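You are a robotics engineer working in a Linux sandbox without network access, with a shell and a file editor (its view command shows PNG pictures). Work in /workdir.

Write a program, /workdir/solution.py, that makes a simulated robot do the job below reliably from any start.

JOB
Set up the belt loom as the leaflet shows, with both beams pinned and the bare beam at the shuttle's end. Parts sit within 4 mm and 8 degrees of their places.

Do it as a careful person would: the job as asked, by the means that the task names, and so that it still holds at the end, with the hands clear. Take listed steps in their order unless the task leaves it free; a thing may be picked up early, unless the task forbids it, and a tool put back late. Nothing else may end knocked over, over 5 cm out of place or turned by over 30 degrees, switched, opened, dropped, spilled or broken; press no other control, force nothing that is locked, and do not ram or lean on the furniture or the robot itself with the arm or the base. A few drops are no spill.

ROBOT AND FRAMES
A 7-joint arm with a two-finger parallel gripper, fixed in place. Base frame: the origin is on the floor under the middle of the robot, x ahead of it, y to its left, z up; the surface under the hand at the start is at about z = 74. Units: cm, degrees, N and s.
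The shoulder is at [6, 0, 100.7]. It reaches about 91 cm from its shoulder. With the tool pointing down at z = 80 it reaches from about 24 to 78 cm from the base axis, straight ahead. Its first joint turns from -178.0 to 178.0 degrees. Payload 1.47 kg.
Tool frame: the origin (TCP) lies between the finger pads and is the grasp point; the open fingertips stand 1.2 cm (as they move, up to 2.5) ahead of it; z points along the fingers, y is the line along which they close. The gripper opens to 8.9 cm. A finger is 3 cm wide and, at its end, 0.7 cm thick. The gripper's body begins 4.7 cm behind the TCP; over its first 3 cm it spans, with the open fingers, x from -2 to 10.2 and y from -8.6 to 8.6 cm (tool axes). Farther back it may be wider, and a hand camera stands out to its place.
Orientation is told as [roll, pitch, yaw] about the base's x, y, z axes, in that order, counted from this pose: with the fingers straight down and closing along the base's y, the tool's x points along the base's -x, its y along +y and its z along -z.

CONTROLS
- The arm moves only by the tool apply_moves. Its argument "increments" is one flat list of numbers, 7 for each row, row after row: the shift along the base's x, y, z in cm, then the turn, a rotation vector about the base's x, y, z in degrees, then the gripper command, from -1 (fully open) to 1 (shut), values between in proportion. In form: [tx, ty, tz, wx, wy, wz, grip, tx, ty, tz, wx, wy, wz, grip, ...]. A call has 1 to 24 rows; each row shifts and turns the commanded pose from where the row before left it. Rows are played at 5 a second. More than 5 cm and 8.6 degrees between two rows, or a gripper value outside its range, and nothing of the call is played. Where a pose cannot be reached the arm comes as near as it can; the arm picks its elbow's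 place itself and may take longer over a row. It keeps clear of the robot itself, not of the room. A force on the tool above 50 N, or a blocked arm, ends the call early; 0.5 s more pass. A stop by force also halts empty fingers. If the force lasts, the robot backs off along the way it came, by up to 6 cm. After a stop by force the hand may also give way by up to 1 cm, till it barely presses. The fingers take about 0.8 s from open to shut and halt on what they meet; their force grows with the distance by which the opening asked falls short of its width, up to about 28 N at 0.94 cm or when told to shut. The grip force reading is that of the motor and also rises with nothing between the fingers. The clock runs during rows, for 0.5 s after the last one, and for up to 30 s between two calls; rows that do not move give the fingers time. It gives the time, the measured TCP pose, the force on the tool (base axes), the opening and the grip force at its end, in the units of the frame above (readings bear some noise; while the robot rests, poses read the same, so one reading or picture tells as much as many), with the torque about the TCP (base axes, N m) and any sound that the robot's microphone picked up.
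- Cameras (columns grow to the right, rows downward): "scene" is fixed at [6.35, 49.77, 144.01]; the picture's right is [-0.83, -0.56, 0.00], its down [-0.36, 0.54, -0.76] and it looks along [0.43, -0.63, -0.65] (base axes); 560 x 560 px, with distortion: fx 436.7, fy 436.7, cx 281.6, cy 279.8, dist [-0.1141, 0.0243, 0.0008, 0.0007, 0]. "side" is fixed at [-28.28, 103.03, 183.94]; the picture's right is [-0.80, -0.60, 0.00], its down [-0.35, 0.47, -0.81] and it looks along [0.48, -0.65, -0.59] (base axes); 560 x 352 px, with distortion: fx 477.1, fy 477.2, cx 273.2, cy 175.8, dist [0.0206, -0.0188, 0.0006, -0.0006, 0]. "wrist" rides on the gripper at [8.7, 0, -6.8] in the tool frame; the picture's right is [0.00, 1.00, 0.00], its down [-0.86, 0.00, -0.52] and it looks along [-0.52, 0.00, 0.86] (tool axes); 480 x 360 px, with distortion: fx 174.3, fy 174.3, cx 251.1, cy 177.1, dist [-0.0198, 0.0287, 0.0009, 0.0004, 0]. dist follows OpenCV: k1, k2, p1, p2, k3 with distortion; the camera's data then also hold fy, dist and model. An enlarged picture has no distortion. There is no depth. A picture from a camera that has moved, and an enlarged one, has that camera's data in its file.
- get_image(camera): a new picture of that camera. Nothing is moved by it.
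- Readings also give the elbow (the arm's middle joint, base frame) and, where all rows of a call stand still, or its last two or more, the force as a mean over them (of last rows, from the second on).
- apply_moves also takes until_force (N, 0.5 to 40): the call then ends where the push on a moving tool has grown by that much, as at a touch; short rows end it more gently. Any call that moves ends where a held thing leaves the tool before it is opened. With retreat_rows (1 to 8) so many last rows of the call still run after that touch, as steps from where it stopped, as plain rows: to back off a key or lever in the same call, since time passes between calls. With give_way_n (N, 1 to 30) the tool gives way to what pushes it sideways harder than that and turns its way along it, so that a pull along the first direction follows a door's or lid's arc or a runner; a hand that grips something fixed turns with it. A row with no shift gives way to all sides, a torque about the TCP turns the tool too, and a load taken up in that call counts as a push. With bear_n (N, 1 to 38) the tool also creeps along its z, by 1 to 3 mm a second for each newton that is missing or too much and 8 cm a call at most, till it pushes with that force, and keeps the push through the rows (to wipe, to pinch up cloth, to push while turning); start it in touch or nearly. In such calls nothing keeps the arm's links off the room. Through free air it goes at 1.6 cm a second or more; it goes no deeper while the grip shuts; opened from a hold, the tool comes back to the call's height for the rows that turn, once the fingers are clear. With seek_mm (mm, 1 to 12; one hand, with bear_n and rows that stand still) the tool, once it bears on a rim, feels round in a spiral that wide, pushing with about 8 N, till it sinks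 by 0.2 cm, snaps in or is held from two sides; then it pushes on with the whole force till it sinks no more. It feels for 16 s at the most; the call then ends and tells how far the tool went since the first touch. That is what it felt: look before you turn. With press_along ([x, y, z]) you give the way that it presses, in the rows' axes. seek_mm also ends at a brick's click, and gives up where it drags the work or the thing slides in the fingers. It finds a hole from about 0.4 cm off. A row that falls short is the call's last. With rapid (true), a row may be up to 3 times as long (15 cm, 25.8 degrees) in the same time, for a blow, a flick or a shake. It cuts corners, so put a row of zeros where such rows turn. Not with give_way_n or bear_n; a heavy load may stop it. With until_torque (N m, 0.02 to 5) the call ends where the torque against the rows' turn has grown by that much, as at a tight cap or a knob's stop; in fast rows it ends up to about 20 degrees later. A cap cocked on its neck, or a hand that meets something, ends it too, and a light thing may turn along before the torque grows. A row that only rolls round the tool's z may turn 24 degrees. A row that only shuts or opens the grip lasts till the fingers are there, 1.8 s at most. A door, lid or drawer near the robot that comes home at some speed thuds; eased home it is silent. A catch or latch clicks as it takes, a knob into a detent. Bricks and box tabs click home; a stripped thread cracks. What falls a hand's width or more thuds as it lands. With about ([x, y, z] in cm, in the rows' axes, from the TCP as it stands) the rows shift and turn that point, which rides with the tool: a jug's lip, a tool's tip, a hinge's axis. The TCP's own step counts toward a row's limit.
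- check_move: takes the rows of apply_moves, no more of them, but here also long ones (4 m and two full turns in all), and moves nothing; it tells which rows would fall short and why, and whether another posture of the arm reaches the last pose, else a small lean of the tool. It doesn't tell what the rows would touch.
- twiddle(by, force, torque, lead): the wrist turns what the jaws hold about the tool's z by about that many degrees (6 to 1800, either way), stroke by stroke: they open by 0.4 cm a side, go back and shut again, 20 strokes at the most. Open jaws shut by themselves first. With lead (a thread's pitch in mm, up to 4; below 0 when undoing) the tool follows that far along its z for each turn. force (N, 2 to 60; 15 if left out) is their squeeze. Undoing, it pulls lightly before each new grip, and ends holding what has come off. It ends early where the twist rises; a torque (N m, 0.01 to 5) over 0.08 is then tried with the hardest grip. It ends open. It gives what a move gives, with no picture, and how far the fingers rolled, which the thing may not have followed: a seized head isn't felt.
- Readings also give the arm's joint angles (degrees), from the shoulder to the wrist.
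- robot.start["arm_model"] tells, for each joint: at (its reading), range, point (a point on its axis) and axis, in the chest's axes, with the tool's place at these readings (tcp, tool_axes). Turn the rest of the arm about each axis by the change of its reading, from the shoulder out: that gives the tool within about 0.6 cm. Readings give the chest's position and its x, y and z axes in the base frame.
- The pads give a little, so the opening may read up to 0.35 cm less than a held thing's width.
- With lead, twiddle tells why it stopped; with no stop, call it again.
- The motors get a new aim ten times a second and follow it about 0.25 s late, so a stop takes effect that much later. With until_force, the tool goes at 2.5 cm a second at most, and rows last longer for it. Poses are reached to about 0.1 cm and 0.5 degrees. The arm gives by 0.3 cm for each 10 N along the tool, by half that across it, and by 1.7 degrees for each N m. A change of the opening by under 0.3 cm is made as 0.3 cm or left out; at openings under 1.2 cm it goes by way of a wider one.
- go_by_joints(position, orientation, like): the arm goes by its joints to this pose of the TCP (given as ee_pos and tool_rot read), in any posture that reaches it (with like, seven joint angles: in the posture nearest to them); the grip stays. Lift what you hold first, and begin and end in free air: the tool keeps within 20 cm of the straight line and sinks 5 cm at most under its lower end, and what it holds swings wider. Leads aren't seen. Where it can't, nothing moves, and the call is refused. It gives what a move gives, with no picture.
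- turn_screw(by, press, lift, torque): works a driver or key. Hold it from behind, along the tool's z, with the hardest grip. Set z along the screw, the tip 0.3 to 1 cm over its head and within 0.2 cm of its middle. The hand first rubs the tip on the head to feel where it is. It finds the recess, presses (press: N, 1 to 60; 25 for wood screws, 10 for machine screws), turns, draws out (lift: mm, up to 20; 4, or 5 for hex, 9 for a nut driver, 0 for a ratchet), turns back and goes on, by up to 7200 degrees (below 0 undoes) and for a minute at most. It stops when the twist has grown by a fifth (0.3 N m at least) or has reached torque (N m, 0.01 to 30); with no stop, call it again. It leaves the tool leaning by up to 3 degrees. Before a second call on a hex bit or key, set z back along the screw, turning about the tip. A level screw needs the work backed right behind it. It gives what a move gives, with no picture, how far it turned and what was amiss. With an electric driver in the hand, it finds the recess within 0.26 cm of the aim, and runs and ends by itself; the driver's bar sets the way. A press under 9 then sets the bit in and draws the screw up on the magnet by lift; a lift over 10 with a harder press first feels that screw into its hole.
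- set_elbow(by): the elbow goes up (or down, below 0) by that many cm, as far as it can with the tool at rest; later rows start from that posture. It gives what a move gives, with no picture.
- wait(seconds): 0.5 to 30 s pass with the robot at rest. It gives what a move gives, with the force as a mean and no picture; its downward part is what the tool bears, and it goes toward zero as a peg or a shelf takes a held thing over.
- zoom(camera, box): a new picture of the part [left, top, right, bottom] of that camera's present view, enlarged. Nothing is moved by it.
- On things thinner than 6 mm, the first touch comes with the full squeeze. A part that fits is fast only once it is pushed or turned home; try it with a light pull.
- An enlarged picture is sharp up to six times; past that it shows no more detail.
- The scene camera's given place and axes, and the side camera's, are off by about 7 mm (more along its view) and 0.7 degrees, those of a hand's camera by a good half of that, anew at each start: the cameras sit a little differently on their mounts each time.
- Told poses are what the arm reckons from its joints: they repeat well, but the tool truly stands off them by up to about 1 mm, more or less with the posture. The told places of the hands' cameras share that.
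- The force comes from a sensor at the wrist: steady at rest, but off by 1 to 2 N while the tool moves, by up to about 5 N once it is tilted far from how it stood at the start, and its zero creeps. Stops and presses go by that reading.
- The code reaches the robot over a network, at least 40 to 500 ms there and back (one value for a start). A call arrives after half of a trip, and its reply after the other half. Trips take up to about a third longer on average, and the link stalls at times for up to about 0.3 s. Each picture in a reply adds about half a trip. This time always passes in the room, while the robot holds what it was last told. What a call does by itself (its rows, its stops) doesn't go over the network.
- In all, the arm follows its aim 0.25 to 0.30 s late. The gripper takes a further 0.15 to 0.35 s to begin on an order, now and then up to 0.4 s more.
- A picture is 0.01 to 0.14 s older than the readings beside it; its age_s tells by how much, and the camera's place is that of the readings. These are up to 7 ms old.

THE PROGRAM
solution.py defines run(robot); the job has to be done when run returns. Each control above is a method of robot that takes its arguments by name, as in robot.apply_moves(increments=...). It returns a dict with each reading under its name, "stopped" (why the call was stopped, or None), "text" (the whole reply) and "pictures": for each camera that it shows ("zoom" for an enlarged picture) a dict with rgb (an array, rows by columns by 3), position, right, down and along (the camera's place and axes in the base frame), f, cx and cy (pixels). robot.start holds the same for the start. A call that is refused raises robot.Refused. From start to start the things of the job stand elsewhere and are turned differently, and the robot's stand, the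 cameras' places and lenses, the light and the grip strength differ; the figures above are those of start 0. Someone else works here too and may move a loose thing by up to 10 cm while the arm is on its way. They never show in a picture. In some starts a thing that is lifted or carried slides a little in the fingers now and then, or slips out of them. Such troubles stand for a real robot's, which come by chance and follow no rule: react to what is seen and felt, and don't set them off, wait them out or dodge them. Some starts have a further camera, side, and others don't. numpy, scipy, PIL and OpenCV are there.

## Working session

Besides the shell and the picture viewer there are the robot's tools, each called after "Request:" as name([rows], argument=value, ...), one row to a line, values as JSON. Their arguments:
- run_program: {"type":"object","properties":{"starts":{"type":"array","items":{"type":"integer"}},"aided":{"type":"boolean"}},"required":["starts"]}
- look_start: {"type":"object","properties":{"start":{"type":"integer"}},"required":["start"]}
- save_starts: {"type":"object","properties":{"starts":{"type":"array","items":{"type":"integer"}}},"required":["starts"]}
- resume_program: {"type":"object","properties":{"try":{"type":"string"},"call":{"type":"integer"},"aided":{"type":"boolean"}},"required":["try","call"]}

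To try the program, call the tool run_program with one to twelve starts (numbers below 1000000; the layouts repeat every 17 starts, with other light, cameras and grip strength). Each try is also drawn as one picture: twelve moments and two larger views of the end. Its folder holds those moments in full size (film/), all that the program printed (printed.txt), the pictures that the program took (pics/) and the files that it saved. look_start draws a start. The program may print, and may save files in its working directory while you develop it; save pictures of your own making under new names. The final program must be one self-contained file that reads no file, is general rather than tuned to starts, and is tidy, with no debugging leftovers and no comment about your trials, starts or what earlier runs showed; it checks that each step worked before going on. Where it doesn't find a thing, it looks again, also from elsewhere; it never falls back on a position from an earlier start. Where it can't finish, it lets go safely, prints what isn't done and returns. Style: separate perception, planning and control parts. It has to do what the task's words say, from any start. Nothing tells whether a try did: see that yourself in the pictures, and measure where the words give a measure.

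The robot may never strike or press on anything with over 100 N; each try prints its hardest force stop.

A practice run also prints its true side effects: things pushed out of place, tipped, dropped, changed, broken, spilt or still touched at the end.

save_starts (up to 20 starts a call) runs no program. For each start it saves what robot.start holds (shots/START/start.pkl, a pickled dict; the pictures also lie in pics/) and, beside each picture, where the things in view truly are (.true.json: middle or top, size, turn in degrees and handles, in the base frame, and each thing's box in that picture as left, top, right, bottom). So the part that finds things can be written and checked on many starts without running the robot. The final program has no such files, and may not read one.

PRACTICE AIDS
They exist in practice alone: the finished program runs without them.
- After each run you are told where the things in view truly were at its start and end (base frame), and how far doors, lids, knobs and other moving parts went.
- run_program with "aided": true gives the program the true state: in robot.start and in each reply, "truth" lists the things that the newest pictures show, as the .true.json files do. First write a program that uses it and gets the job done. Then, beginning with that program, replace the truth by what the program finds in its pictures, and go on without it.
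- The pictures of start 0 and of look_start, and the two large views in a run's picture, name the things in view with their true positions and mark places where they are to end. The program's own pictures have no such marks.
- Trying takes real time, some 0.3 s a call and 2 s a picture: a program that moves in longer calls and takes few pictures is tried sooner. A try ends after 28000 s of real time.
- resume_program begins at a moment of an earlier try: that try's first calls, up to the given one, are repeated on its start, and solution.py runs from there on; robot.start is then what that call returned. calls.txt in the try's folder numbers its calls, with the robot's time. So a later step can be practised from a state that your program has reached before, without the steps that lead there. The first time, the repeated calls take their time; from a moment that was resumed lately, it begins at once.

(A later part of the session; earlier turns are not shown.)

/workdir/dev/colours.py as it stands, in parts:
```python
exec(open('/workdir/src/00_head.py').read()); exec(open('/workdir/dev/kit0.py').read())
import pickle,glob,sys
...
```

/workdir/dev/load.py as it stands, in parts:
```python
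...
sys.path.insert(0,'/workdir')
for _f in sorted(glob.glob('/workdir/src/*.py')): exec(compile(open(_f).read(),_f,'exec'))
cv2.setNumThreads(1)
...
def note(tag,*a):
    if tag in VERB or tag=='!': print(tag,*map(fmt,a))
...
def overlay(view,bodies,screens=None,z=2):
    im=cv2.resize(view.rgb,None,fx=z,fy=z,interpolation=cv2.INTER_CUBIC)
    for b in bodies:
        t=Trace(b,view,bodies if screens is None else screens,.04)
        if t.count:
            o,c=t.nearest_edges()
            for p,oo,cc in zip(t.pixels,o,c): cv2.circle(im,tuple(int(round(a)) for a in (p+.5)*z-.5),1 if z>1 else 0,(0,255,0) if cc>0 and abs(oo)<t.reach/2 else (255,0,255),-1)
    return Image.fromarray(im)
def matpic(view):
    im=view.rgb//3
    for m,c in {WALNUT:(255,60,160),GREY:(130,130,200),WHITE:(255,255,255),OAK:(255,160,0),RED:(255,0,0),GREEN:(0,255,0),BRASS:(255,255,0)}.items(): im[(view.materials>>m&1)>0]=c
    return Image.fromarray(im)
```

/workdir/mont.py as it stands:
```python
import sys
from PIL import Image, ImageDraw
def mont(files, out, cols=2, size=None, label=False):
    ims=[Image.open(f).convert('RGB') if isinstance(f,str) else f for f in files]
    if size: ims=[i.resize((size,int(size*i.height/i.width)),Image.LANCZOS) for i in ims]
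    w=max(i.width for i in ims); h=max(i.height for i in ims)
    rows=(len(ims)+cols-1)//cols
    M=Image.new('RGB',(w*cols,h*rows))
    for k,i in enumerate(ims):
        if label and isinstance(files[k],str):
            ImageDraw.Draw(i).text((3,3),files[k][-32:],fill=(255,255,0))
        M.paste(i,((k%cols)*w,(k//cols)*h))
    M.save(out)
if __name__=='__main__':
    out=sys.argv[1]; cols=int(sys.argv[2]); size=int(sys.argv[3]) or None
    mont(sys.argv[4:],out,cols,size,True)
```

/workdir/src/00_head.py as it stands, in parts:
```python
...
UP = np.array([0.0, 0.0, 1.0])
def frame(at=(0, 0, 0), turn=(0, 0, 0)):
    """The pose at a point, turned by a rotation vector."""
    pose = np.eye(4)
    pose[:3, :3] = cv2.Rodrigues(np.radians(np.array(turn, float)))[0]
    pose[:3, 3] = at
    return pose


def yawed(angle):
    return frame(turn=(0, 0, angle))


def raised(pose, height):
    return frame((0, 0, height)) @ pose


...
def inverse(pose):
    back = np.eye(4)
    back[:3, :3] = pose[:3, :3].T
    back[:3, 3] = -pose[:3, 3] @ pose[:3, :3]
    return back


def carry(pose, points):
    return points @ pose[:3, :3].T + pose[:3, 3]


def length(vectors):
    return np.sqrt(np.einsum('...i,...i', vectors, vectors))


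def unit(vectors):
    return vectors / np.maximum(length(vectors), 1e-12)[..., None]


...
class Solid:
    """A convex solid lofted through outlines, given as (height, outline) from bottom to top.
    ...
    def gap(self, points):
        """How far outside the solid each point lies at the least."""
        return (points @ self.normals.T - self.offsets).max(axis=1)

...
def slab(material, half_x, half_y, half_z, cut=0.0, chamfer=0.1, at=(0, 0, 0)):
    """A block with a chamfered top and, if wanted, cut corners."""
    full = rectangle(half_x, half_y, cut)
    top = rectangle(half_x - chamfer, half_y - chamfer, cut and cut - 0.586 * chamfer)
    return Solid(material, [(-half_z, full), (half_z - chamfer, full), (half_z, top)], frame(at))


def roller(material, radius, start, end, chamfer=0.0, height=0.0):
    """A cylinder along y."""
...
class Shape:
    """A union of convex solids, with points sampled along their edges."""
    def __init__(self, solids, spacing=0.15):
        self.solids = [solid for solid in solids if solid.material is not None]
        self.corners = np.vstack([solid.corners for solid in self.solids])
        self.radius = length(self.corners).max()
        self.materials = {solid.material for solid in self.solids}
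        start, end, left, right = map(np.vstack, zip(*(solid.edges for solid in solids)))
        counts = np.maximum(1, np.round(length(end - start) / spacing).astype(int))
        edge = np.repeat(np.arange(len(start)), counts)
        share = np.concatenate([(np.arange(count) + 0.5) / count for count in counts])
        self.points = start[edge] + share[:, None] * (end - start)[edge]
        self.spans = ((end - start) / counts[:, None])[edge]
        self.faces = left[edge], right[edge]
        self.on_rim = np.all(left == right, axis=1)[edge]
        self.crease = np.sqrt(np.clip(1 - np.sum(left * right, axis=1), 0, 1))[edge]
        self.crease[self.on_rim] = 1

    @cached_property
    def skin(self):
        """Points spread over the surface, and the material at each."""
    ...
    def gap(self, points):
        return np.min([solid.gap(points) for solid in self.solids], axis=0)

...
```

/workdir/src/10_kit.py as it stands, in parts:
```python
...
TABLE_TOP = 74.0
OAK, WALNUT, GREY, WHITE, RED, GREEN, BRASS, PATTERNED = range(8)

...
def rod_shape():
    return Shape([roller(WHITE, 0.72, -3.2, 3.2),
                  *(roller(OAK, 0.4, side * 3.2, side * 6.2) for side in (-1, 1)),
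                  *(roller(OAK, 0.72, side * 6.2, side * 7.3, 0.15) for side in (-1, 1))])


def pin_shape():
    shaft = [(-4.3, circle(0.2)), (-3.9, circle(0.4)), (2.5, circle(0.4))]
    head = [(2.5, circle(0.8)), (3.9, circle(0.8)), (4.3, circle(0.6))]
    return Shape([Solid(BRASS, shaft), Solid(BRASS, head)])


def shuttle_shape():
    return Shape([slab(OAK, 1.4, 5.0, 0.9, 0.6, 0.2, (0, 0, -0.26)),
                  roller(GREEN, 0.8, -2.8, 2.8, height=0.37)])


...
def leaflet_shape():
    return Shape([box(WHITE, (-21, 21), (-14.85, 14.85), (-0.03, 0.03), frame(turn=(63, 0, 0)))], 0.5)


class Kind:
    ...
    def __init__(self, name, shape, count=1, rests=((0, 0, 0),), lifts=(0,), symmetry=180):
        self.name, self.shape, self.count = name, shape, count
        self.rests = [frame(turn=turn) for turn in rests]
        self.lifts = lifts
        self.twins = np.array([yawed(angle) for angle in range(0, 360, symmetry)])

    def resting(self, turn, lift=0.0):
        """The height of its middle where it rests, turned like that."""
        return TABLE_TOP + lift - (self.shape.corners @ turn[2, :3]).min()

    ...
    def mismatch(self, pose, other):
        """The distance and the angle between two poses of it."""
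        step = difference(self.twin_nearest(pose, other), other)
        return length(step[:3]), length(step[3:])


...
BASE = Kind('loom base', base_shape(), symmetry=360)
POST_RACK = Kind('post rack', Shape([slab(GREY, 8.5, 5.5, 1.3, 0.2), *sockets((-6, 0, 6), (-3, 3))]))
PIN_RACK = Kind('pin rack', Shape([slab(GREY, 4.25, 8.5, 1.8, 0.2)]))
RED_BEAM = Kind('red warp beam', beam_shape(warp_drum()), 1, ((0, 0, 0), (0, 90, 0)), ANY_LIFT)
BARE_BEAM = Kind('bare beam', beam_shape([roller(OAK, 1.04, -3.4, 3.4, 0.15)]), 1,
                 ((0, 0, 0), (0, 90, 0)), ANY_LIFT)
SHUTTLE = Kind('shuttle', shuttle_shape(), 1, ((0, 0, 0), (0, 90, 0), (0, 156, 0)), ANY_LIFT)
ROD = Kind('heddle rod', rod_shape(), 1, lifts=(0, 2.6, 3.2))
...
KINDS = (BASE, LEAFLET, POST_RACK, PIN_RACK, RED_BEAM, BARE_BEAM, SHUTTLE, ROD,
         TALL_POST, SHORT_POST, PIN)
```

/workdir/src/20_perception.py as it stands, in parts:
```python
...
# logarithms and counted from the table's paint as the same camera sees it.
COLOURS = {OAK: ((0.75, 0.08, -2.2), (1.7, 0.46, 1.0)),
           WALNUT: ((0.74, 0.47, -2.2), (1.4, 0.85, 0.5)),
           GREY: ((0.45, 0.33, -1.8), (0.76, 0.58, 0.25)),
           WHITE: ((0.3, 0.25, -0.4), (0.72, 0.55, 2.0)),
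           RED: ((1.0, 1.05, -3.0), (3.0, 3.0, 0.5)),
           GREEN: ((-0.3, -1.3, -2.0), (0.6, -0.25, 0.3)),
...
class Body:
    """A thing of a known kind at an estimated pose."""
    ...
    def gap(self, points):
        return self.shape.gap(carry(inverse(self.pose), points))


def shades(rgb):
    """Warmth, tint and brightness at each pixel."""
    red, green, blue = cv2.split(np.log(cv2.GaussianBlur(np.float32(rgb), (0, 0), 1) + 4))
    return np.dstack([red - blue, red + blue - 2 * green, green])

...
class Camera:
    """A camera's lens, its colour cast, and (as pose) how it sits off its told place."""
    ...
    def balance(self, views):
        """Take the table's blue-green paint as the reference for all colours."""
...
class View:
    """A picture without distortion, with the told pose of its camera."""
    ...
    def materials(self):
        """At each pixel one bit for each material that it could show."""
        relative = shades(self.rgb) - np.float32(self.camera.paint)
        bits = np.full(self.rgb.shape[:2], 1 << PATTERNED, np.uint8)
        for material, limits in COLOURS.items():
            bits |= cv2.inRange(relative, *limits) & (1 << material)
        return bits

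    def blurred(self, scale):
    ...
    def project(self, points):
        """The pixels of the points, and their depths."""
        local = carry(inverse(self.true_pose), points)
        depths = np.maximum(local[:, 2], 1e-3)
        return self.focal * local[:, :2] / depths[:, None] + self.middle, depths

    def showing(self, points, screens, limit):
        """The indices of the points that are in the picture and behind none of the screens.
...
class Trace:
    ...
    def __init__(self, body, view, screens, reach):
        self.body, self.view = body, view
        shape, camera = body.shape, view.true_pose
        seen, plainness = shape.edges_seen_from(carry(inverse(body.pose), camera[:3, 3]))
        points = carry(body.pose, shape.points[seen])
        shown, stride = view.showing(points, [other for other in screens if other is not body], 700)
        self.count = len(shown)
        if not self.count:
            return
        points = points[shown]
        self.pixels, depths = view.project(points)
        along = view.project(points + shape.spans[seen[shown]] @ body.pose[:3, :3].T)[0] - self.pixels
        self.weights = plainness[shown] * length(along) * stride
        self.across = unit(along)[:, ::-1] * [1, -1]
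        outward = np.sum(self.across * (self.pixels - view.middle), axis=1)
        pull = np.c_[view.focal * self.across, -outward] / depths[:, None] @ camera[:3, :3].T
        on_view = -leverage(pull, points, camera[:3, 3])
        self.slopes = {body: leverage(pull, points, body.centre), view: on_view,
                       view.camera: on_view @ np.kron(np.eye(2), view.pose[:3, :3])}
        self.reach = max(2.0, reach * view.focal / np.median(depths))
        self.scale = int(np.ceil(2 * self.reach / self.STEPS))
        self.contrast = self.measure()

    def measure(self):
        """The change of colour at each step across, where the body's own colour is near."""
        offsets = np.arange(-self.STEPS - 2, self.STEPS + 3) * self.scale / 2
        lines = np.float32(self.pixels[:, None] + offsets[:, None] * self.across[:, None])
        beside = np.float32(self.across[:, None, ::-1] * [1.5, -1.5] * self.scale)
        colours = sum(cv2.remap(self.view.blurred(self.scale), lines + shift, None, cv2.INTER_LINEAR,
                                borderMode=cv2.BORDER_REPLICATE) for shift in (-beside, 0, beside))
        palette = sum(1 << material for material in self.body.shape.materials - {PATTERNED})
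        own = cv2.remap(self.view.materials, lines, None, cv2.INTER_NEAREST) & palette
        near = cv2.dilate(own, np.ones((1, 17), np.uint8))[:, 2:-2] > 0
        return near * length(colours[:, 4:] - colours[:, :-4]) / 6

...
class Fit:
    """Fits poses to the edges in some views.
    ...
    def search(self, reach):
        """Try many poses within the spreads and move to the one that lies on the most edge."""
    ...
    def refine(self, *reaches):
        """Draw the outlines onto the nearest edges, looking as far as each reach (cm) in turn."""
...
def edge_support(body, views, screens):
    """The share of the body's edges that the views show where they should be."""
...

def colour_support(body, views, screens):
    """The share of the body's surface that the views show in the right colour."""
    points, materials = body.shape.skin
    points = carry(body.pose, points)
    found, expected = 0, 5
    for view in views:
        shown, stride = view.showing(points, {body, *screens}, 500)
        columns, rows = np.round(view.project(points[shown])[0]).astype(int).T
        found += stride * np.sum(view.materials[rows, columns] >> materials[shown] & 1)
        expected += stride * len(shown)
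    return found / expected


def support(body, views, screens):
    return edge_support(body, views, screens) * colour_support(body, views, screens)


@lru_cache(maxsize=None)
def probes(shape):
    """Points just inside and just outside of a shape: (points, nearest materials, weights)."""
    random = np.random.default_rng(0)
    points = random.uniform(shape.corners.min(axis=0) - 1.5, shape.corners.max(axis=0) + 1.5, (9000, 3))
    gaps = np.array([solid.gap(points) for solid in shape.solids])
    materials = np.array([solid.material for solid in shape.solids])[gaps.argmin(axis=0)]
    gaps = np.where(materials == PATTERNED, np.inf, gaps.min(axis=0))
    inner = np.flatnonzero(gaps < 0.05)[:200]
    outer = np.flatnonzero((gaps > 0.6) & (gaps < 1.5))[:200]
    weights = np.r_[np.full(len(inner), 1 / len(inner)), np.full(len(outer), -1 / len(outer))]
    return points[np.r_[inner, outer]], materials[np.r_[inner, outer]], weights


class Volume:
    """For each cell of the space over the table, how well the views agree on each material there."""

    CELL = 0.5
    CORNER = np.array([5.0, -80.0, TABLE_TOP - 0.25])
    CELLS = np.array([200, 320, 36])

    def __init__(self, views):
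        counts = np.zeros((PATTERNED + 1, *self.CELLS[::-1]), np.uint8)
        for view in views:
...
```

```bash
cd /workdir && cat > dev/ed.py <<'E'
def sub(f,a,b,n=1):
    f='/workdir/'+f; s=open(f).read(); assert s.count(a)>=1,('missing',a[:60]); assert n!=1 or s.count(a)==1,('many',a[:60]); open(f,'w').write(s.replace(a,b))
def span(f,a,z,b):
    f='/workdir/'+f; s=open(f).read(); i=s.index(a); j=s.index(z,i+1) if z else len(s); open(f,'w').write(s[:i]+b+s[j:])
H,K,P,PL,C='src/00_head.py','src/10_kit.py','src/20_perception.py','src/30_planning.py','src/40_control.py'
E
python3 - <<'E'
exec(open('/workdir/dev/ed.py').read())
sub(K,"OAK, WALNUT, GREY, WHITE, RED, GREEN, BRASS, PATTERNED = range(8)","PAINT, OAK, WALNUT, GREY, WHITE, RED, GREEN, BRASS, ANY = (1 << bit for bit in range(9))")
sub(K,"PATTERNED","ANY")
sub(K,"roller(WHITE, 0.72","roller(ANY, 0.72")
sub(K,"        self.lifts = lifts\n","        self.lifts = lifts\n        self.palette = sum(shape.materials - {ANY})\n")
sub(K,"((0, 0, 0), (0, 90, 0), (0, 156, 0))","((0, 0, 0), (0, 90, 0))")
sub(P,"COLOURS = {OAK: ((0.75, 0.08, -2.2), (1.7, 0.46, 1.0)),","COLOURS = {PAINT: ((-0.3, -0.2, -0.7), (0.3, 0.2, 1.0)),\n           OAK: ((0.75, -0.05, -2.2), (1.7, 0.46, 1.0)),")
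sub(P,"""        bits = np.full(self.rgb.shape[:2], 1 << PATTERNED, np.uint8)
        for material, limits in COLOURS.items():
            bits |= cv2.inRange(relative, *limits) & (1 << material)
        return bits
""","""        bits = np.full(self.rgb.shape[:2], ANY, np.uint16)
        for material, limits in COLOURS.items():
            mask = cv2.inRange(relative, *limits)
            bits[(mask if material == PAINT else cv2.dilate(mask, None)) > 0] |= material
        return bits

    def materials_at(self, points):
        \"\"\"The materials that show in line with each point; none where it is out of the picture.\"\"\"
        pixels = self.project(points)[0] + 0.5
        inside = np.all((pixels > 0) & (pixels < self.size), axis=1)
        columns, rows = pixels[inside].astype(int).T
        bits = np.zeros(len(points), np.uint16)
        bits[inside] = self.materials[rows, columns]
        return bits
""")
sub(P,"""        palette = sum(1 << material for material in self.body.shape.materials - {PATTERNED})
        own = cv2.remap(self.view.materials, lines, None, cv2.INTER_NEAREST) & palette
""","""        own = cv2.remap(self.view.materials, lines, None, cv2.INTER_NEAREST) & self.body.kind.palette
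""")
span(P,"def colour_support",None,'''def colour_support(body, views, screens):
    """The share of the body's surface that shows in the right colour, for its worst material."""
    points, materials = body.shape.skin
    points = carry(body.pose, points)
    found, expected = np.zeros((2, len(points)))
    for view in views:
        shown, _ = view.showing(points, {body, *screens}, 500)
        found[shown] += view.materials_at(points[shown]) & materials[shown] > 0
        expected[shown] += 1
    return min(found[materials == material].sum() / (expected[materials == material].sum() + 1)
               for material in body.shape.materials)


def support(body, views, screens):
    return edge_support(body, views, screens) * np.sqrt(colour_support(body, views, screens))


@lru_cache(maxsize=None)
def probes(shape):
    """Points just inside and just outside of a shape's edges."""
    depth = 0.35 if shape.radius < 9.5 else 1.2
    chosen = np.random.default_rng(0).permutation(np.flatnonzero(~shape.on_rim))
    points, outward = shape.points[chosen], unit(sum(shape.faces)[chosen])
    inner, outer = points - depth * outward, points + (depth + 0.6) * outward
    plain = [solid for solid in shape.solids if solid.material != ANY]
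    usable = (shape.gap(outer) > 0.5) & (np.min([solid.gap(points) for solid in plain], axis=0) < 0.01)
    return inner[usable][:160], outer[usable][:160]


class Volume:
    """The space over the table through which no view sees the table's paint."""

    CELL = 0.5
    CORNER = np.array([0.0, -90.0, TABLE_TOP - 0.25])
    CELLS = (240, 360, 58)
    STRIDES = np.array([CELLS[1] * CELLS[2], CELLS[2], 1])

    def __init__(self, views):
        ground = self.CORNER + self.CELL * np.argwhere(np.ones((*self.CELLS[:2], 1))) + 0.25 * UP
        painted = sum(view.materials_at(ground) & PAINT > 0 for view in views) >= 2
        patches, _ = ndimage.label(ndimage.binary_opening(painted.reshape(self.CELLS[:2]), iterations=2))
        large = (patches > 0) & (np.bincount(patches.ravel())[patches] > 1000)
        outline = cv2.convexHull(cv2.findNonZero(np.uint8(large)))
        self.table = ground[cv2.fillConvexPoly(np.uint8(large), outline, 1).ravel() > 0]
        layers = []
        for level in range(self.CELLS[2] - 2):
            points = self.table + (level + 0.5) * self.CELL * UP
            for view in views:
                points = points[view.materials_at(points) & PAINT == 0]
            layers.append(points)
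        self.points = np.vstack(layers)
        self.seen = np.column_stack([view.materials_at(self.points) for view in views])

    def explain(self, body):
        """Take away what the body accounts for."""
        left = length(self.points - body.centre) > body.shape.radius + 1
        left[~left] = body.gap(self.points[~left]) > 0.1
        self.points, self.seen = self.points[left], self.seen[left]

    def shares(self, materials):
        """For each point, the share of the views that see one of the materials there."""
        looks = np.count_nonzero(self.seen, axis=1)
        return np.count_nonzero(self.seen & materials, axis=1) / np.maximum(looks, 3)

    def index(self, points):
        return np.round((points - self.CORNER) / self.CELL).astype(int) @ self.STRIDES

    def guesses(self, kind, placings):
        """Scores and poses at which a thing of this kind would explain the views, best first.

        Each placing is a turn, a height for the middle, and a test of the spots that it may be at.
        """
        evidence = np.zeros(np.prod(self.CELLS), np.float32)
        evidence[self.index(self.points)] = self.shares(kind.palette) ** 2
        core = kind.shape.solids[0]
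        likely = self.points[self.shares(core.material) > 0.3]
        inner, outer = probes(kind.shape)

        def match(spots, pose, thinning):
            cells = [np.round((carry(pose, points[::thinning]) - self.CORNER * UP) / self.CELL)
                     for points in (inner, outer)]
            steps = [np.maximum(cell, [-np.inf, -np.inf, 0]).astype(int) @ self.STRIDES for cell in cells]
            starts = self.index(spots + self.CORNER * UP)[:, None]
            inside, outside = (evidence.take(starts + step, mode='clip').mean(axis=1) for step in steps)
            return inside - outside

        found = []
        for turn, height, allowed in placings:
            pose = raised(turn, height)
            anchor = carry(pose, core.centre)
            pose[:2, 3] = -anchor[:2]
            spots = likely[abs(likely[:, 2] - anchor[2]) <= self.CELL / 2] * (1 - UP)
            spots = spots[allowed(spots)]
            spots = spots[np.argsort(-match(spots, pose, 8))[:60]]
            scores = match(spots, pose, 1)
            while len(scores) and scores.max() > 0.1:
                spot = spots[scores.argmax()]
                found.append((scores.max(), frame(spot) @ pose))
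                scores[length(spots - spot) < 2.5] = 0
        return sorted(found, key=lambda guess: -guess[0])


RESTING = (0.3, 0.3, 0.06, 0.5, 0.5, 7.0)


def resting_placings(kind, known):
    """The ways in which a thing may lie on the table, or in or on the base and the racks."""
    stands = [body for body in known if body.kind in (BASE, POST_RACK, PIN_RACK)]

    def on_table(spots):
        clear = np.ones(len(spots), bool)
        for stand in stands:
            clear &= stand.gap(spots + stand.centre * UP) > 0
        return clear

    def on_stand(spots):
        return ~on_table(spots)

    return [(yawed(yaw) @ rest, kind.resting(rest, lift), on_stand if lift else on_table)
            for rest in kind.rests for lift in kind.lifts for yaw in range(0, 360, 6)]


def find(kind, count, volume, views, known):
    """Up to so many bodies of this kind that the views bear out, best first."""
    guesses = volume.guesses(kind, resting_placings(kind, known))
    rated = []
    while guesses and len(rated) < count + 3 and sum(rating > 0.6 for rating, _ in rated) < count:
        top_score, top_pose = guesses[0]
        near = [length(pose[:2, 3] - top_pose[:2, 3]) < 0.6 * kind.shape.radius for _, pose in guesses]
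        tried, best = [], (0.0, None)
        for score, pose in itertools.compress(guesses, near):
            if len(tried) == 10 or score < 0.6 * top_score:
                break
            if any(kind.mismatch(pose, other)[1] < 20 and abs(pose[2, 3] - other[2, 3]) < 0.3
                   for other in tried):
                continue
            tried.append(pose)
            body = Body(kind, pose)
            Fit(views, {body: RESTING}, known).search(1.2).refine(0.5, 0.25, 0.1)
            rating = support(body, views, known)
            note('guess', kind.name, score, pose, body.pose, rating)  # DEV
            if rating >= best[0]:
                best = rating, body
        note('spot', kind.name, top_score, len(tried), best[1].pose, best[0], edge_support(best[1], views, known), colour_support(best[1], views, known))  # DEV
        rated.append(best)
        guesses = list(itertools.compress(guesses, np.logical_not(near)))
    return sorted(rated, key=lambda entry: -entry[0])[:count]

''')
sub(K,"""    return Shape([roller(ANY, 0.72, -3.2, 3.2),
                  *(roller(OAK, 0.4, side * 3.2, side * 6.2) for side in (-1, 1)),
                  *(roller(OAK, 0.72, side * 6.2, side * 7.3, 0.15) for side in (-1, 1))])""","""    return Shape([*(roller(OAK, 0.72, side * 6.2, side * 7.3, 0.15) for side in (-1, 1)),
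                  *(roller(OAK, 0.4, side * 3.2, side * 6.2) for side in (-1, 1)),
                  roller(ANY, 0.72, -3.2, 3.2)])""")
sub(K,"Shape([Solid(BRASS, shaft), Solid(BRASS, head)])","Shape([Solid(BRASS, head), Solid(BRASS, shaft)])")
sub(K,"""[slab(OAK, 1.4, 5.0, 0.9, 0.6, 0.2, (0, 0, -0.26)),
                  roller(GREEN, 0.8, -2.8, 2.8, height=0.37)]""","""[roller(GREEN, 0.8, -2.8, 2.8, height=0.37),
                  slab(OAK, 1.4, 5.0, 0.9, 0.6, 0.2, (0, 0, -0.26))]""")
E
cat > dev/t1.py <<'E'
exec(open('/workdir/dev/load.py').read())
for n in sys.argv[1:]:
    d=pickle.load(open(f'/workdir/runs/006_start{n}/d3.pkl','rb')); st=pickle.load(open(f'/workdir/runs/006_start{n}/start.pkl','rb'))
    th=list({(t['name'],tuple(t['centre'])):t for s in d for t in s['truth']}.values())
    cam=Camera('wrist',st['pictures']['wrist']); views=[View(cam,s['pic']) for s in d if s['cam']=='wrist']; cam.balance(views)
    t0=time.time(); vol=Volume(views); t1=time.time()
    r,base=find(BASE,1,vol,views,[])[0]
    base.pose=frame(base.centre*(1,1,0)+75.3*UP,(0,0,np.degrees(np.arctan2(base.pose[1,0],base.pose[0,0]))))
    Fit(views,{base:(1,1,.02,.02,.02,3),cam:(.3,.3,.3,.3,.3,.3)}).refine(1.5,1,.7,.5,.3,.2,.1)
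    note('!',n,'cam',cam.pose,'base',base.pose,t1-t0,time.time()-t1)
    vol=Volume(views); known=[]; out=[]
    for k in KINDS:
        res=find(k,k.count+int(os.environ.get('X',0)),vol,views,known)
        if len(res)<k.count: out.append(k.name+' MISSING')
        for i,(r,b) in enumerate(res):
            if i>=k.count: out.append('(%.2f)'%r); continue
            known.append(b); vol.explain(b)
            ts=[t for t in th if t['name'].endswith(k.name)]; e=''
            if ts:
                t=min(ts,key=lambda t:length(b.centre-t['centre'])); m=k.mismatch(b.pose,frame(t['centre'],(0,0,t['yaw'])))
                e=' ERR %.2f %.1f t%d'%(*m,t['tilt']) if m[0]>.25 or (m[1]>3 and not t['tilt']) else ''
            out.append('%s %.2f%s'%(k.name[:5] if i==0 else '',r,e))
    print(' '.join(out),'%.0fs'%(time.time()-t0))
    if os.environ.get('P'): mont([overlay(views[i],known,z=2) for i in eval(os.environ['P'])],'/tmp/a.png',2,0)
E
V=spot X=1 P=0,1,7,8 python3 dev/t1.py 26
```

```text
spot loom base 0.87 2 [45.62 -10.41 75.23|-0.0 -1.4 158.4] 0.49 0.53 0.86
spot loom base 0.42 3 [49.16 -21.27 75.11|-0.6 -1.1 -110.4] 0.19 0.25 0.57
spot loom base 0.39 2 [35.07 -15.91 75.38|-1.0 0.2 66.3] 0.20 0.25 0.61
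spot loom base 0.34 3 [59.93 -15.68 75.29|-0.4 -0.9 -10.3] 0.15 0.20 0.56
! 26 cam [-0.20 -0.07 0.74|-0.3 0.3 0.0] base [45.45 -10.56 75.31|-0.0 0.0 159.6] 1.31 2.53
spot loom base 0.88 2 [45.45 -10.56 75.31|-0.0 0.0 159.6] 0.77 0.83 0.87
spot loom base 0.36 2 [57.69 -9.59 75.32|0.3 -0.0 27.3] 0.15 0.20 0.54
spot loom base 0.34 3 [51.02 -21.77 75.36|-0.4 -0.5 95.1] 0.18 0.22 0.63
spot loom base 0.33 2 [49.84 -22.23 75.30|0.1 -0.4 85.6] 0.18 0.23 0.60
spot loom base 0.32 5 [35.16 -6.74 75.30|0.0 -0.0 -20.4] 0.46 0.56 0.68
spot leaflet 0.37 3 [79.32 -9.38 87.38|-2.6 -0.0 -88.3] 0.80 0.94 0.72
spot leaflet 0.22 10 [82.34 14.65 87.25|0.2 -0.2 44.2] 0.41 0.45 0.81
spot leaflet 0.16 4 [66.75 -19.36 87.16|0.1 0.8 81.0] 0.18 0.25 0.52
spot leaflet 0.13 1 [53.32 5.37 87.24|-0.4 0.6 134.9] 0.08 0.15 0.34
spot leaflet 0.13 1 [50.38 31.77 87.28|1.0 -0.6 -62.8] 0.08 0.14 0.32
spot post rack 0.67 5 [55.14 16.78 75.28|-0.2 0.0 -82.3] 0.59 0.68 0.75
spot post rack 0.57 5 [51.90 -49.58 75.40|-0.0 0.2 -148.3] 0.32 0.40 0.66
spot post rack 0.36 2 [49.76 -55.46 75.35|0.0 0.2 -75.9] 0.19 0.25 0.56
spot post rack 0.35 2 [53.35 -42.56 75.30|0.0 -0.2 99.3] 0.14 0.23 0.40
spot post rack 0.33 3 [49.90 19.09 75.28|-0.0 0.0 -172.2] 0.16 0.24 0.49
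spot pin rack 0.86 1 [51.29 -48.55 75.80|-0.2 -0.1 -58.0] 0.74 0.83 0.79
spot pin rack 0.42 6 [49.93 -54.42 75.80|-0.1 0.1 31.8] 0.35 0.41 0.74
spot pin rack 0.38 6 [57.14 -49.91 75.80|0.1 0.4 31.9] 0.30 0.40 0.57
spot pin rack 0.21 1 [52.32 -54.96 75.75|-0.1 -0.1 25.7] 0.19 0.24 0.65
spot pin rack 0.21 1 [76.81 -19.93 75.79|0.1 0.2 -178.6] 0.33 0.52 0.42
spot red warp beam 0.89 3 [41.22 -29.52 75.21|0.1 -0.3 -94.3] 0.76 0.80 0.89
spot red warp beam 0.24 3 [61.72 53.84 75.18|130.6 89.8 38.0] 0.09 0.27 0.10
spot bare beam 0.84 3 [48.13 -37.07 75.23|0.0 -0.1 -92.4] 0.73 0.75 0.96
spot bare beam 0.71 4 [42.40 -36.95 75.18|-86.9 89.8 0.6] 0.27 0.34 0.65
spot bare beam 0.53 6 [53.73 -37.23 75.23|117.0 89.8 -153.5] 0.26 0.32 0.65
spot bare beam 0.45 7 [61.00 28.75 75.20|-112.1 90.0 31.4] 0.15 0.21 0.53
spot bare beam 0.44 10 [58.40 16.23 77.22|-173.0 90.0 16.7] 0.21 0.27 0.63
spot shuttle 0.95 4 [38.74 19.83 75.23|-0.2 0.2 48.2] 0.71 0.81 0.77
spot shuttle 0.57 1 [35.85 22.18 75.31|-10.3 89.4 -142.6] 0.00 0.36 0.00
spot shuttle 0.25 4 [40.73 18.14 75.36|-162.0 89.9 -88.1] 0.15 0.24 0.39
spot heddle rod 0.87 2 [50.45 -47.23 77.91|-0.0 0.0 122.1] 0.52 0.52 0.99
spot heddle rod 0.74 1 [52.25 53.41 74.73|-0.1 0.0 90.1] 0.30 0.31 0.89
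spot heddle rod 0.63 1 [24.71 13.27 74.73|-0.1 0.0 0.2] 0.27 0.29 0.86
spot heddle rod 0.54 1 [24.68 25.62 74.72|-0.0 0.0 -179.7] 0.25 0.28 0.82
spot heddle rod 0.50 1 [62.01 53.43 74.77|-0.1 0.0 90.0] 0.22 0.26 0.77
spot tall post 0.75 10 [58.90 11.25 80.86|-0.0 0.3 -82.2] 0.69 0.70 0.98
spot tall post 0.74 10 [58.08 17.19 80.93|-0.1 0.2 -82.8] 0.72 0.73 0.99
spot tall post 0.62 6 [62.04 30.05 75.14|90.1 0.1 164.0] 0.38 0.50 0.57
spot tall post 0.52 7 [63.18 33.98 75.12|90.0 0.1 164.2] 0.41 0.48 0.71
spot tall post 0.46 6 [67.45 25.58 79.83|0.3 -0.4 -47.6] 0.42 0.49 0.75
spot tall post 0.45 6 [48.77 35.09 79.82|-0.7 -0.0 -151.8] 0.37 0.43 0.75
spot short post 0.92 6 [48.75 35.12 77.83|-0.2 0.0 -150.8] 0.75 0.79 0.90
spot short post 0.89 7 [62.62 32.01 75.13|90.0 0.1 164.2] 0.83 0.86 0.94
spot short post 0.86 6 [67.46 25.57 77.85|0.2 0.1 -47.8] 0.75 0.80 0.88
spot short post 0.81 6 [67.36 12.29 77.79|0.0 0.0 55.7] 0.70 0.76 0.87
spot short post 0.58 6 [62.13 29.80 75.24|147.4 89.9 -135.6] 0.35 0.45 0.61
spot short post 0.55 10 [58.06 15.09 81.38|0.3 -0.1 -99.9] 0.29 0.36 0.66
spot short post 0.51 9 [63.00 33.54 75.22|-155.6 89.9 101.9] 0.46 0.52 0.77
spot short post 0.50 6 [25.43 20.89 77.82|-0.1 0.0 54.6] 0.22 0.24 0.86
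spot pin 0.66 2 [50.07 -52.30 78.90|-0.1 0.0 126.5] 0.80 0.81 0.98
spot pin 0.60 2 [55.15 -49.12 78.90|0.0 -0.1 60.5] 0.70 0.75 0.88
spot pin 0.56 1 [67.02 26.70 78.28|-0.0 0.0 108.2] 0.24 0.33 0.56
spot pin 0.56 4 [57.90 18.59 79.70|-0.0 0.0 -114.4] 0.30 0.35 0.75
spot pin 0.34 4 [59.59 10.18 80.91|0.1 -0.3 -29.7] 0.21 0.28 0.55
spot pin 0.29 4 [58.12 12.15 81.90|-0.1 0.1 -149.9] 0.22 0.30 0.53
loom  0.77 (0.46) leafl 0.80 ERR 2.28 2.6 t0 (0.41) post  0.59 (0.32) pin r 0.74 (0.35) red w 0.76 (0.09) bare  0.73 (0.27) shutt 0.71 (0.15) heddl 0.52 (0.30) tall  0.72  0.69 (0.42) short 0.83  0.75  0.75  0.70 (0.46) pin 0.80  0.70 (0.30) 49s
```

View /tmp/a.png

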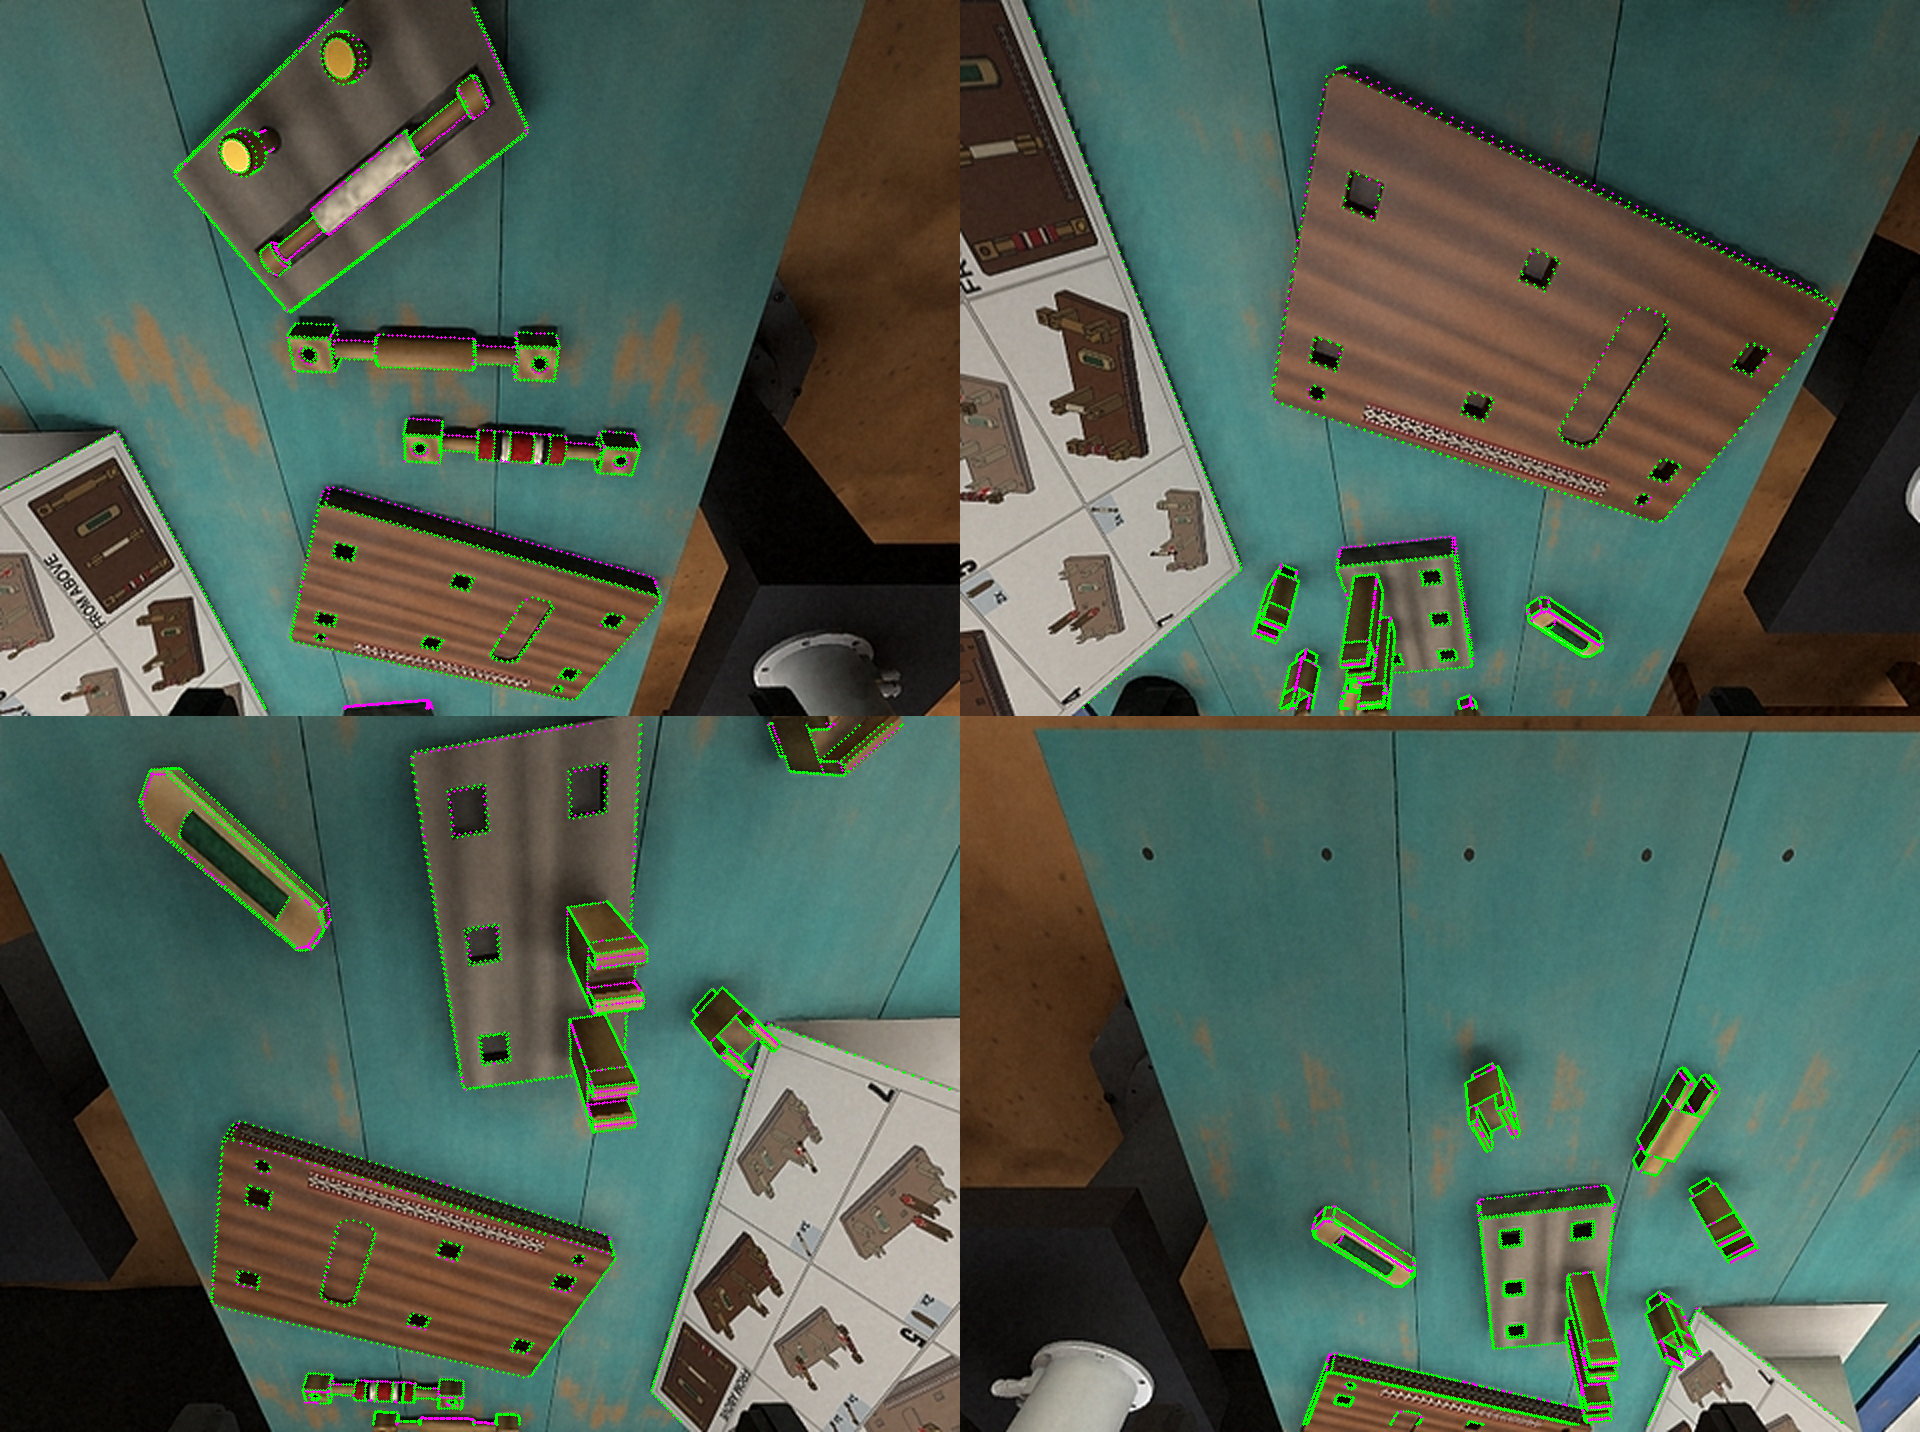

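```bash
cd /workdir && python3 - <<'E'
exec(open('/workdir/dev/ed.py').read())
sub(K,"turn=(63, 0, 0)","turn=(60, 0, 0)")
sub(H,"        self.crease[self.on_rim] = 1\n","""        self.crease[self.on_rim] = 1
        self.made_of = np.repeat([solid.material or 0 for solid in solids],
                                 [len(solid.edges[0]) for solid in solids])[edge]
""")
sub(P,"        self.contrast = self.measure()\n\n    def measure(self):","        self.contrast = self.measure(np.uint16(shape.made_of[seen[shown], None] | body.kind.palette))\n\n    def measure(self, palette):")
sub(P,"& self.body.kind.palette\n","& palette\n")
sub(P,"        self.table = ground[cv2.fillConvexPoly(np.uint8(large), outline, 1).ravel() > 0]\n","        top = cv2.erode(cv2.fillConvexPoly(np.uint8(large), outline, 1), None, iterations=2)\n        self.table = ground[top.ravel() > 0]\n")
sub(P,"""    while guesses and len(rated) < count + 3 and sum(rating > 0.6 for rating, _ in rated) < count:
""","""    while guesses and len(rated) < count + 3 and sum(rating > 0.55 for rating, _ in rated) < count:
""")
sub(P,"""        guesses = list(itertools.compress(guesses, np.logical_not(near)))
""","""        guesses = list(itertools.compress(guesses, np.logical_not(near)))
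        if best[0] > 0.4:
            guesses = [guess for guess in guesses if not best[1].overlaps(Body(kind, guess[1]))]
""")
sub(P,"""        return self.shape.gap(carry(inverse(self.pose), points))
""","""        return self.shape.gap(carry(inverse(self.pose), points))

    def overlaps(self, other):
        if length(self.centre - other.centre) > self.shape.radius + other.shape.radius:
            return False
        return np.mean(self.gap(carry(other.pose, probes(other.shape)[0])) < 0) > 0.1
""")
E
(python3 dev/t1.py 1 19 20 24 26 > /tmp/o1 &  python3 dev/t1.py 27 30 31 32 33 > /tmp/o2; wait); cat /tmp/o1 /tmp/o2
```

```text
! 1 cam [0.26 0.35 -0.70|-0.2 0.2 -0.3] base [44.94 -1.22 75.30|-0.0 -0.0 -177.1] 1.29 1.11
loom  0.70 leafl 0.83 ERR 2.26 0.2 t0 post  0.60 pin r 0.68 red w 0.65 ERR 0.07 89.9 t0 bare  0.67 shutt 0.47 heddl 0.69 tall  0.68  0.66 short 0.67  0.63  0.61  0.59 pin 0.65  0.63 21s
! 19 cam [-0.05 -0.34 -1.43|-0.4 0.0 -0.0] base [45.53 -11.60 75.29|0.0 -0.0 5.3] 1.08 0.82
loom  0.74 leafl 0.70 ERR 1.90 1.1 t0 post  0.54 pin r 0.71 red w 0.75 bare  0.73 shutt 0.65 heddl 0.71 tall  0.70  0.67 short 0.71  0.70  0.69  0.67 pin 0.76  0.70 21s
! 20 cam [0.23 0.05 -1.09|-0.3 -0.1 0.2] base [48.54 2.99 75.29|0.0 0.0 10.9] 1.12 0.88
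loom  0.72 leafl 0.78 ERR 2.02 0.7 t0 post  0.58 pin r 0.61 red w 0.73 bare  0.71 shutt 0.59 heddl 0.68 tall  0.71  0.70 short 0.71  0.71  0.69  0.65 pin 0.74  0.74 22s
! 24 cam [0.09 0.06 0.08|-0.3 0.6 -0.3] base [50.41 -9.49 75.30|-0.0 -0.0 -91.2] 1.58 0.91
loom  0.77 leafl 0.80 ERR 2.18 0.5 t0 post  0.62 pin r 0.63 red w 0.76 bare  0.74 shutt 0.64 heddl 0.68 tall  0.73  0.72 short 0.72  0.71  0.67  0.66 pin 0.70  0.67 19s
! 26 cam [-0.20 -0.07 0.74|-0.3 0.3 0.0] base [45.45 -10.56 75.31|-0.0 0.0 159.6] 1.05 0.84
loom  0.77 leafl 0.83 ERR 2.12 0.4 t0 post  0.59 pin r 0.74 red w 0.77 bare  0.73 shutt 0.71 heddl 0.73 tall  0.72  0.69 short 0.83  0.75  0.75  0.70 pin 0.80  0.70 19s
! 27 cam [0.13 0.22 -0.77|0.3 0.1 0.2] base [41.76 3.90 75.31|-0.0 -0.0 -157.2] 1.75 1.16
loom  0.71 leafl 0.81 ERR 2.25 0.4 t0 post  0.60 pin r 0.67 red w 0.67 ERR 0.05 89.8 t0 bare  0.70 shutt 0.50 heddl 0.21 ERR 19.44 42.1 t0 tall  0.67  0.61 short 0.78  0.64  0.63  0.60 pin 0.73  0.57 25s
! 30 cam [-0.80 -0.25 -0.04|-0.3 0.2 0.2] base [49.65 -7.95 75.29|-0.0 0.0 -23.8] 1.38 1.09
loom  0.75 leafl 0.82 ERR 2.19 0.8 t0 post  0.60 pin r 0.73 red w 0.74 bare  0.73 shutt 0.62 heddl 0.73 tall  0.71  0.68 short 0.73  0.73  0.69  0.66 pin 0.77  0.75 22s
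! 31 cam [-0.34 0.22 -0.44|-0.2 -0.3 0.4] base [46.74 -1.40 75.29|-0.0 -0.0 -173.4] 1.19 3.45
loom  0.70 leafl 0.73 ERR 2.07 0.2 t0 post  0.55 pin r 0.67 red w 0.63 ERR 0.09 90.3 t0 bare  0.64 shutt 0.40 heddl 0.74 tall  0.58  0.50 ERR 0.82 0.4 t0 short 0.67  0.61  0.56  0.45 pin 0.64  0.57 30s
! 32 cam [-0.16 0.35 -0.88|-0.6 0.4 -0.2] base [43.77 10.07 75.28|0.0 -0.0 28.7] 1.13 1.66
loom  0.74 leafl 0.81 ERR 2.09 0.4 t0 post  0.60 pin r 0.61 red w 0.66 ERR 0.11 90.2 t0 bare  0.65 shutt 0.45 heddl 0.69 tall  0.68  0.65 short 0.65  0.64  0.59  0.53 ERR 0.10 4.6 t0 pin 0.66  0.65 27s
! 33 cam [-0.03 0.25 0.16|-0.2 0.5 0.0] base [57.75 -0.38 75.29|0.0 -0.0 -82.0] 0.94 0.85
loom  0.74 leafl 0.32 ERR 25.62 162.4 t0 post  0.58 pin r 0.66 red w 0.69 bare  0.70 shutt 0.55 heddl 0.26 ERR 26.39 24.3 t0 tall  0.68  0.68 short 0.69  0.63  0.63 ERR 0.23 3.9 t0  0.47 pin 0.65  0.55 24s
```

```bash
cd /workdir && python3 - <<'E'
exec(open('/workdir/dev/ed.py').read())
span('dev/load.py',"def matpic",None,'''def matpic(view):
    im=view.rgb//3
    for m,c in {PAINT:(0,70,90),GREY:(130,130,200),WHITE:(255,255,255),WALNUT:(255,60,160),BRASS:(255,255,0),OAK:(255,160,0),RED:(255,0,0),GREEN:(0,255,0)}.items(): im[(view.materials&m)>0]=c
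    return Image.fromarray(im)
''')
exec(open('/workdir/dev/load.py').read())
ims=[]
for n,idx in ((31,(0,2)),(27,(0,5)),(33,(0,2))):
    d=pickle.load(open(f'/workdir/runs/006_start{n}/d3.pkl','rb')); st=pickle.load(open(f'/workdir/runs/006_start{n}/start.pkl','rb'))
    cam=Camera('wrist',st['pictures']['wrist']); views=[View(cam,s['pic']) for s in d if s['cam']=='wrist']; cam.balance(views); print(cam.paint)
    for i in idx: ims+=[Image.fromarray(views[i].rgb),matpic(views[i])]
mont(ims,'/tmp/a.png',4,0)
E
V=guess python3 dev/t1.py 31 | grep -E "red warp|shuttle|tall" | head -24 | cut -c1-140
```

```text
[-0.32596397 -0.42191887  4.7256546 ]
[-0.24872112 -0.53997135  4.5047064 ]
[-0.35843015 -0.4727974   4.777311  ]
guess red warp beam 0.79 [47.00 -17.50 75.20|96.0 90.0 0.0] [46.85 -17.68 75.17|-14.2 89.5 -107.9] 0.62
guess red warp beam 0.78 [46.50 -17.50 75.20|0.0 0.0 -96.0] [46.85 -17.67 75.21|-0.2 -0.4 -93.8] 0.62
guess red warp beam 0.78 [46.50 -17.50 75.20|-84.0 90.0 0.0] [46.85 -17.66 75.17|154.5 89.7 -119.3] 0.63
guess shuttle 0.89 [42.00 21.50 75.16|0.0 0.0 96.0] [42.29 21.64 75.26|0.3 0.2 93.2] 0.40
guess shuttle 0.79 [42.46 21.37 75.40|84.0 90.0 0.0] [42.31 21.46 75.38|-78.7 89.9 -165.1] 0.00
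guess shuttle 0.78 [42.54 21.63 75.40|-96.0 90.0 0.0] [42.37 21.93 75.42|-131.8 89.6 -38.8] 0.00
guess tall post 0.71 [60.50 24.50 81.80|0.0 0.0 -84.0] [60.75 24.71 81.62|-0.0 -0.4 -87.2] 0.50
guess tall post 0.70 [60.50 24.50 81.80|0.0 0.0 18.0] [60.64 24.95 81.77|-0.1 -0.1 10.9] 0.39
guess tall post 0.66 [61.00 22.70 78.84|90.0 90.0 0.0] [60.88 22.23 78.77|121.2 89.8 34.2] 0.31
guess tall post 0.63 [60.50 24.50 83.40|0.0 0.0 0.0] [60.49 24.42 83.36|-0.7 -1.6 -12.8] 0.32
guess tall post 0.63 [60.50 24.50 81.80|0.0 0.0 174.0] [60.60 24.34 81.80|0.2 0.3 167.5] 0.38
guess tall post 0.62 [60.50 24.50 82.40|0.0 0.0 0.0] [60.52 24.58 82.39|0.3 -1.0 -9.3] 0.34
guess tall post 0.61 [60.50 24.50 82.40|0.0 0.0 -84.0] [60.76 24.68 82.40|-0.1 -0.3 -87.4] 0.43
guess tall post 0.61 [60.50 24.50 83.40|0.0 0.0 -90.0] [60.74 24.70 83.28|-0.1 -0.5 -87.9] 0.44
guess tall post 0.61 [60.50 24.50 81.80|0.0 0.0 -108.0] [60.75 24.64 81.67|-0.0 -0.4 -89.5] 0.50
guess tall post 0.60 [61.00 21.70 78.70|90.0 0.0 0.0] [61.13 21.01 78.70|90.0 -0.1 3.2] 0.30
guess tall post 0.71 [61.00 18.50 81.80|0.0 0.0 -78.0] [61.07 18.67 81.63|0.3 0.2 -86.0] 0.50
guess tall post 0.70 [61.00 19.00 81.80|0.0 0.0 -102.0] [61.05 18.79 81.73|0.5 -1.3 -84.8] 0.46
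guess tall post 0.69 [61.00 19.00 81.80|0.0 0.0 0.0] [60.96 18.89 81.81|-0.2 -1.0 4.3] 0.35
guess tall post 0.68 [61.00 19.00 80.80|0.0 0.0 -102.0] [61.12 18.75 80.79|0.1 -0.7 -87.5] 0.52
guess tall post 0.66 [61.00 18.50 80.80|0.0 0.0 -78.0] [61.09 18.67 80.97|0.2 0.1 -87.0] 0.58
guess tall post 0.65 [61.00 19.00 82.40|0.0 0.0 0.0] [60.93 18.91 82.30|0.5 -0.5 5.5] 0.34
guess tall post 0.63 [61.00 19.00 80.80|0.0 0.0 180.0] [61.17 18.74 80.80|-0.2 0.6 -179.2] 0.44
guess tall post 0.63 [61.00 18.50 82.40|0.0 0.0 108.0] [61.07 18.74 82.58|-0.3 0.9 94.2] 0.49
```

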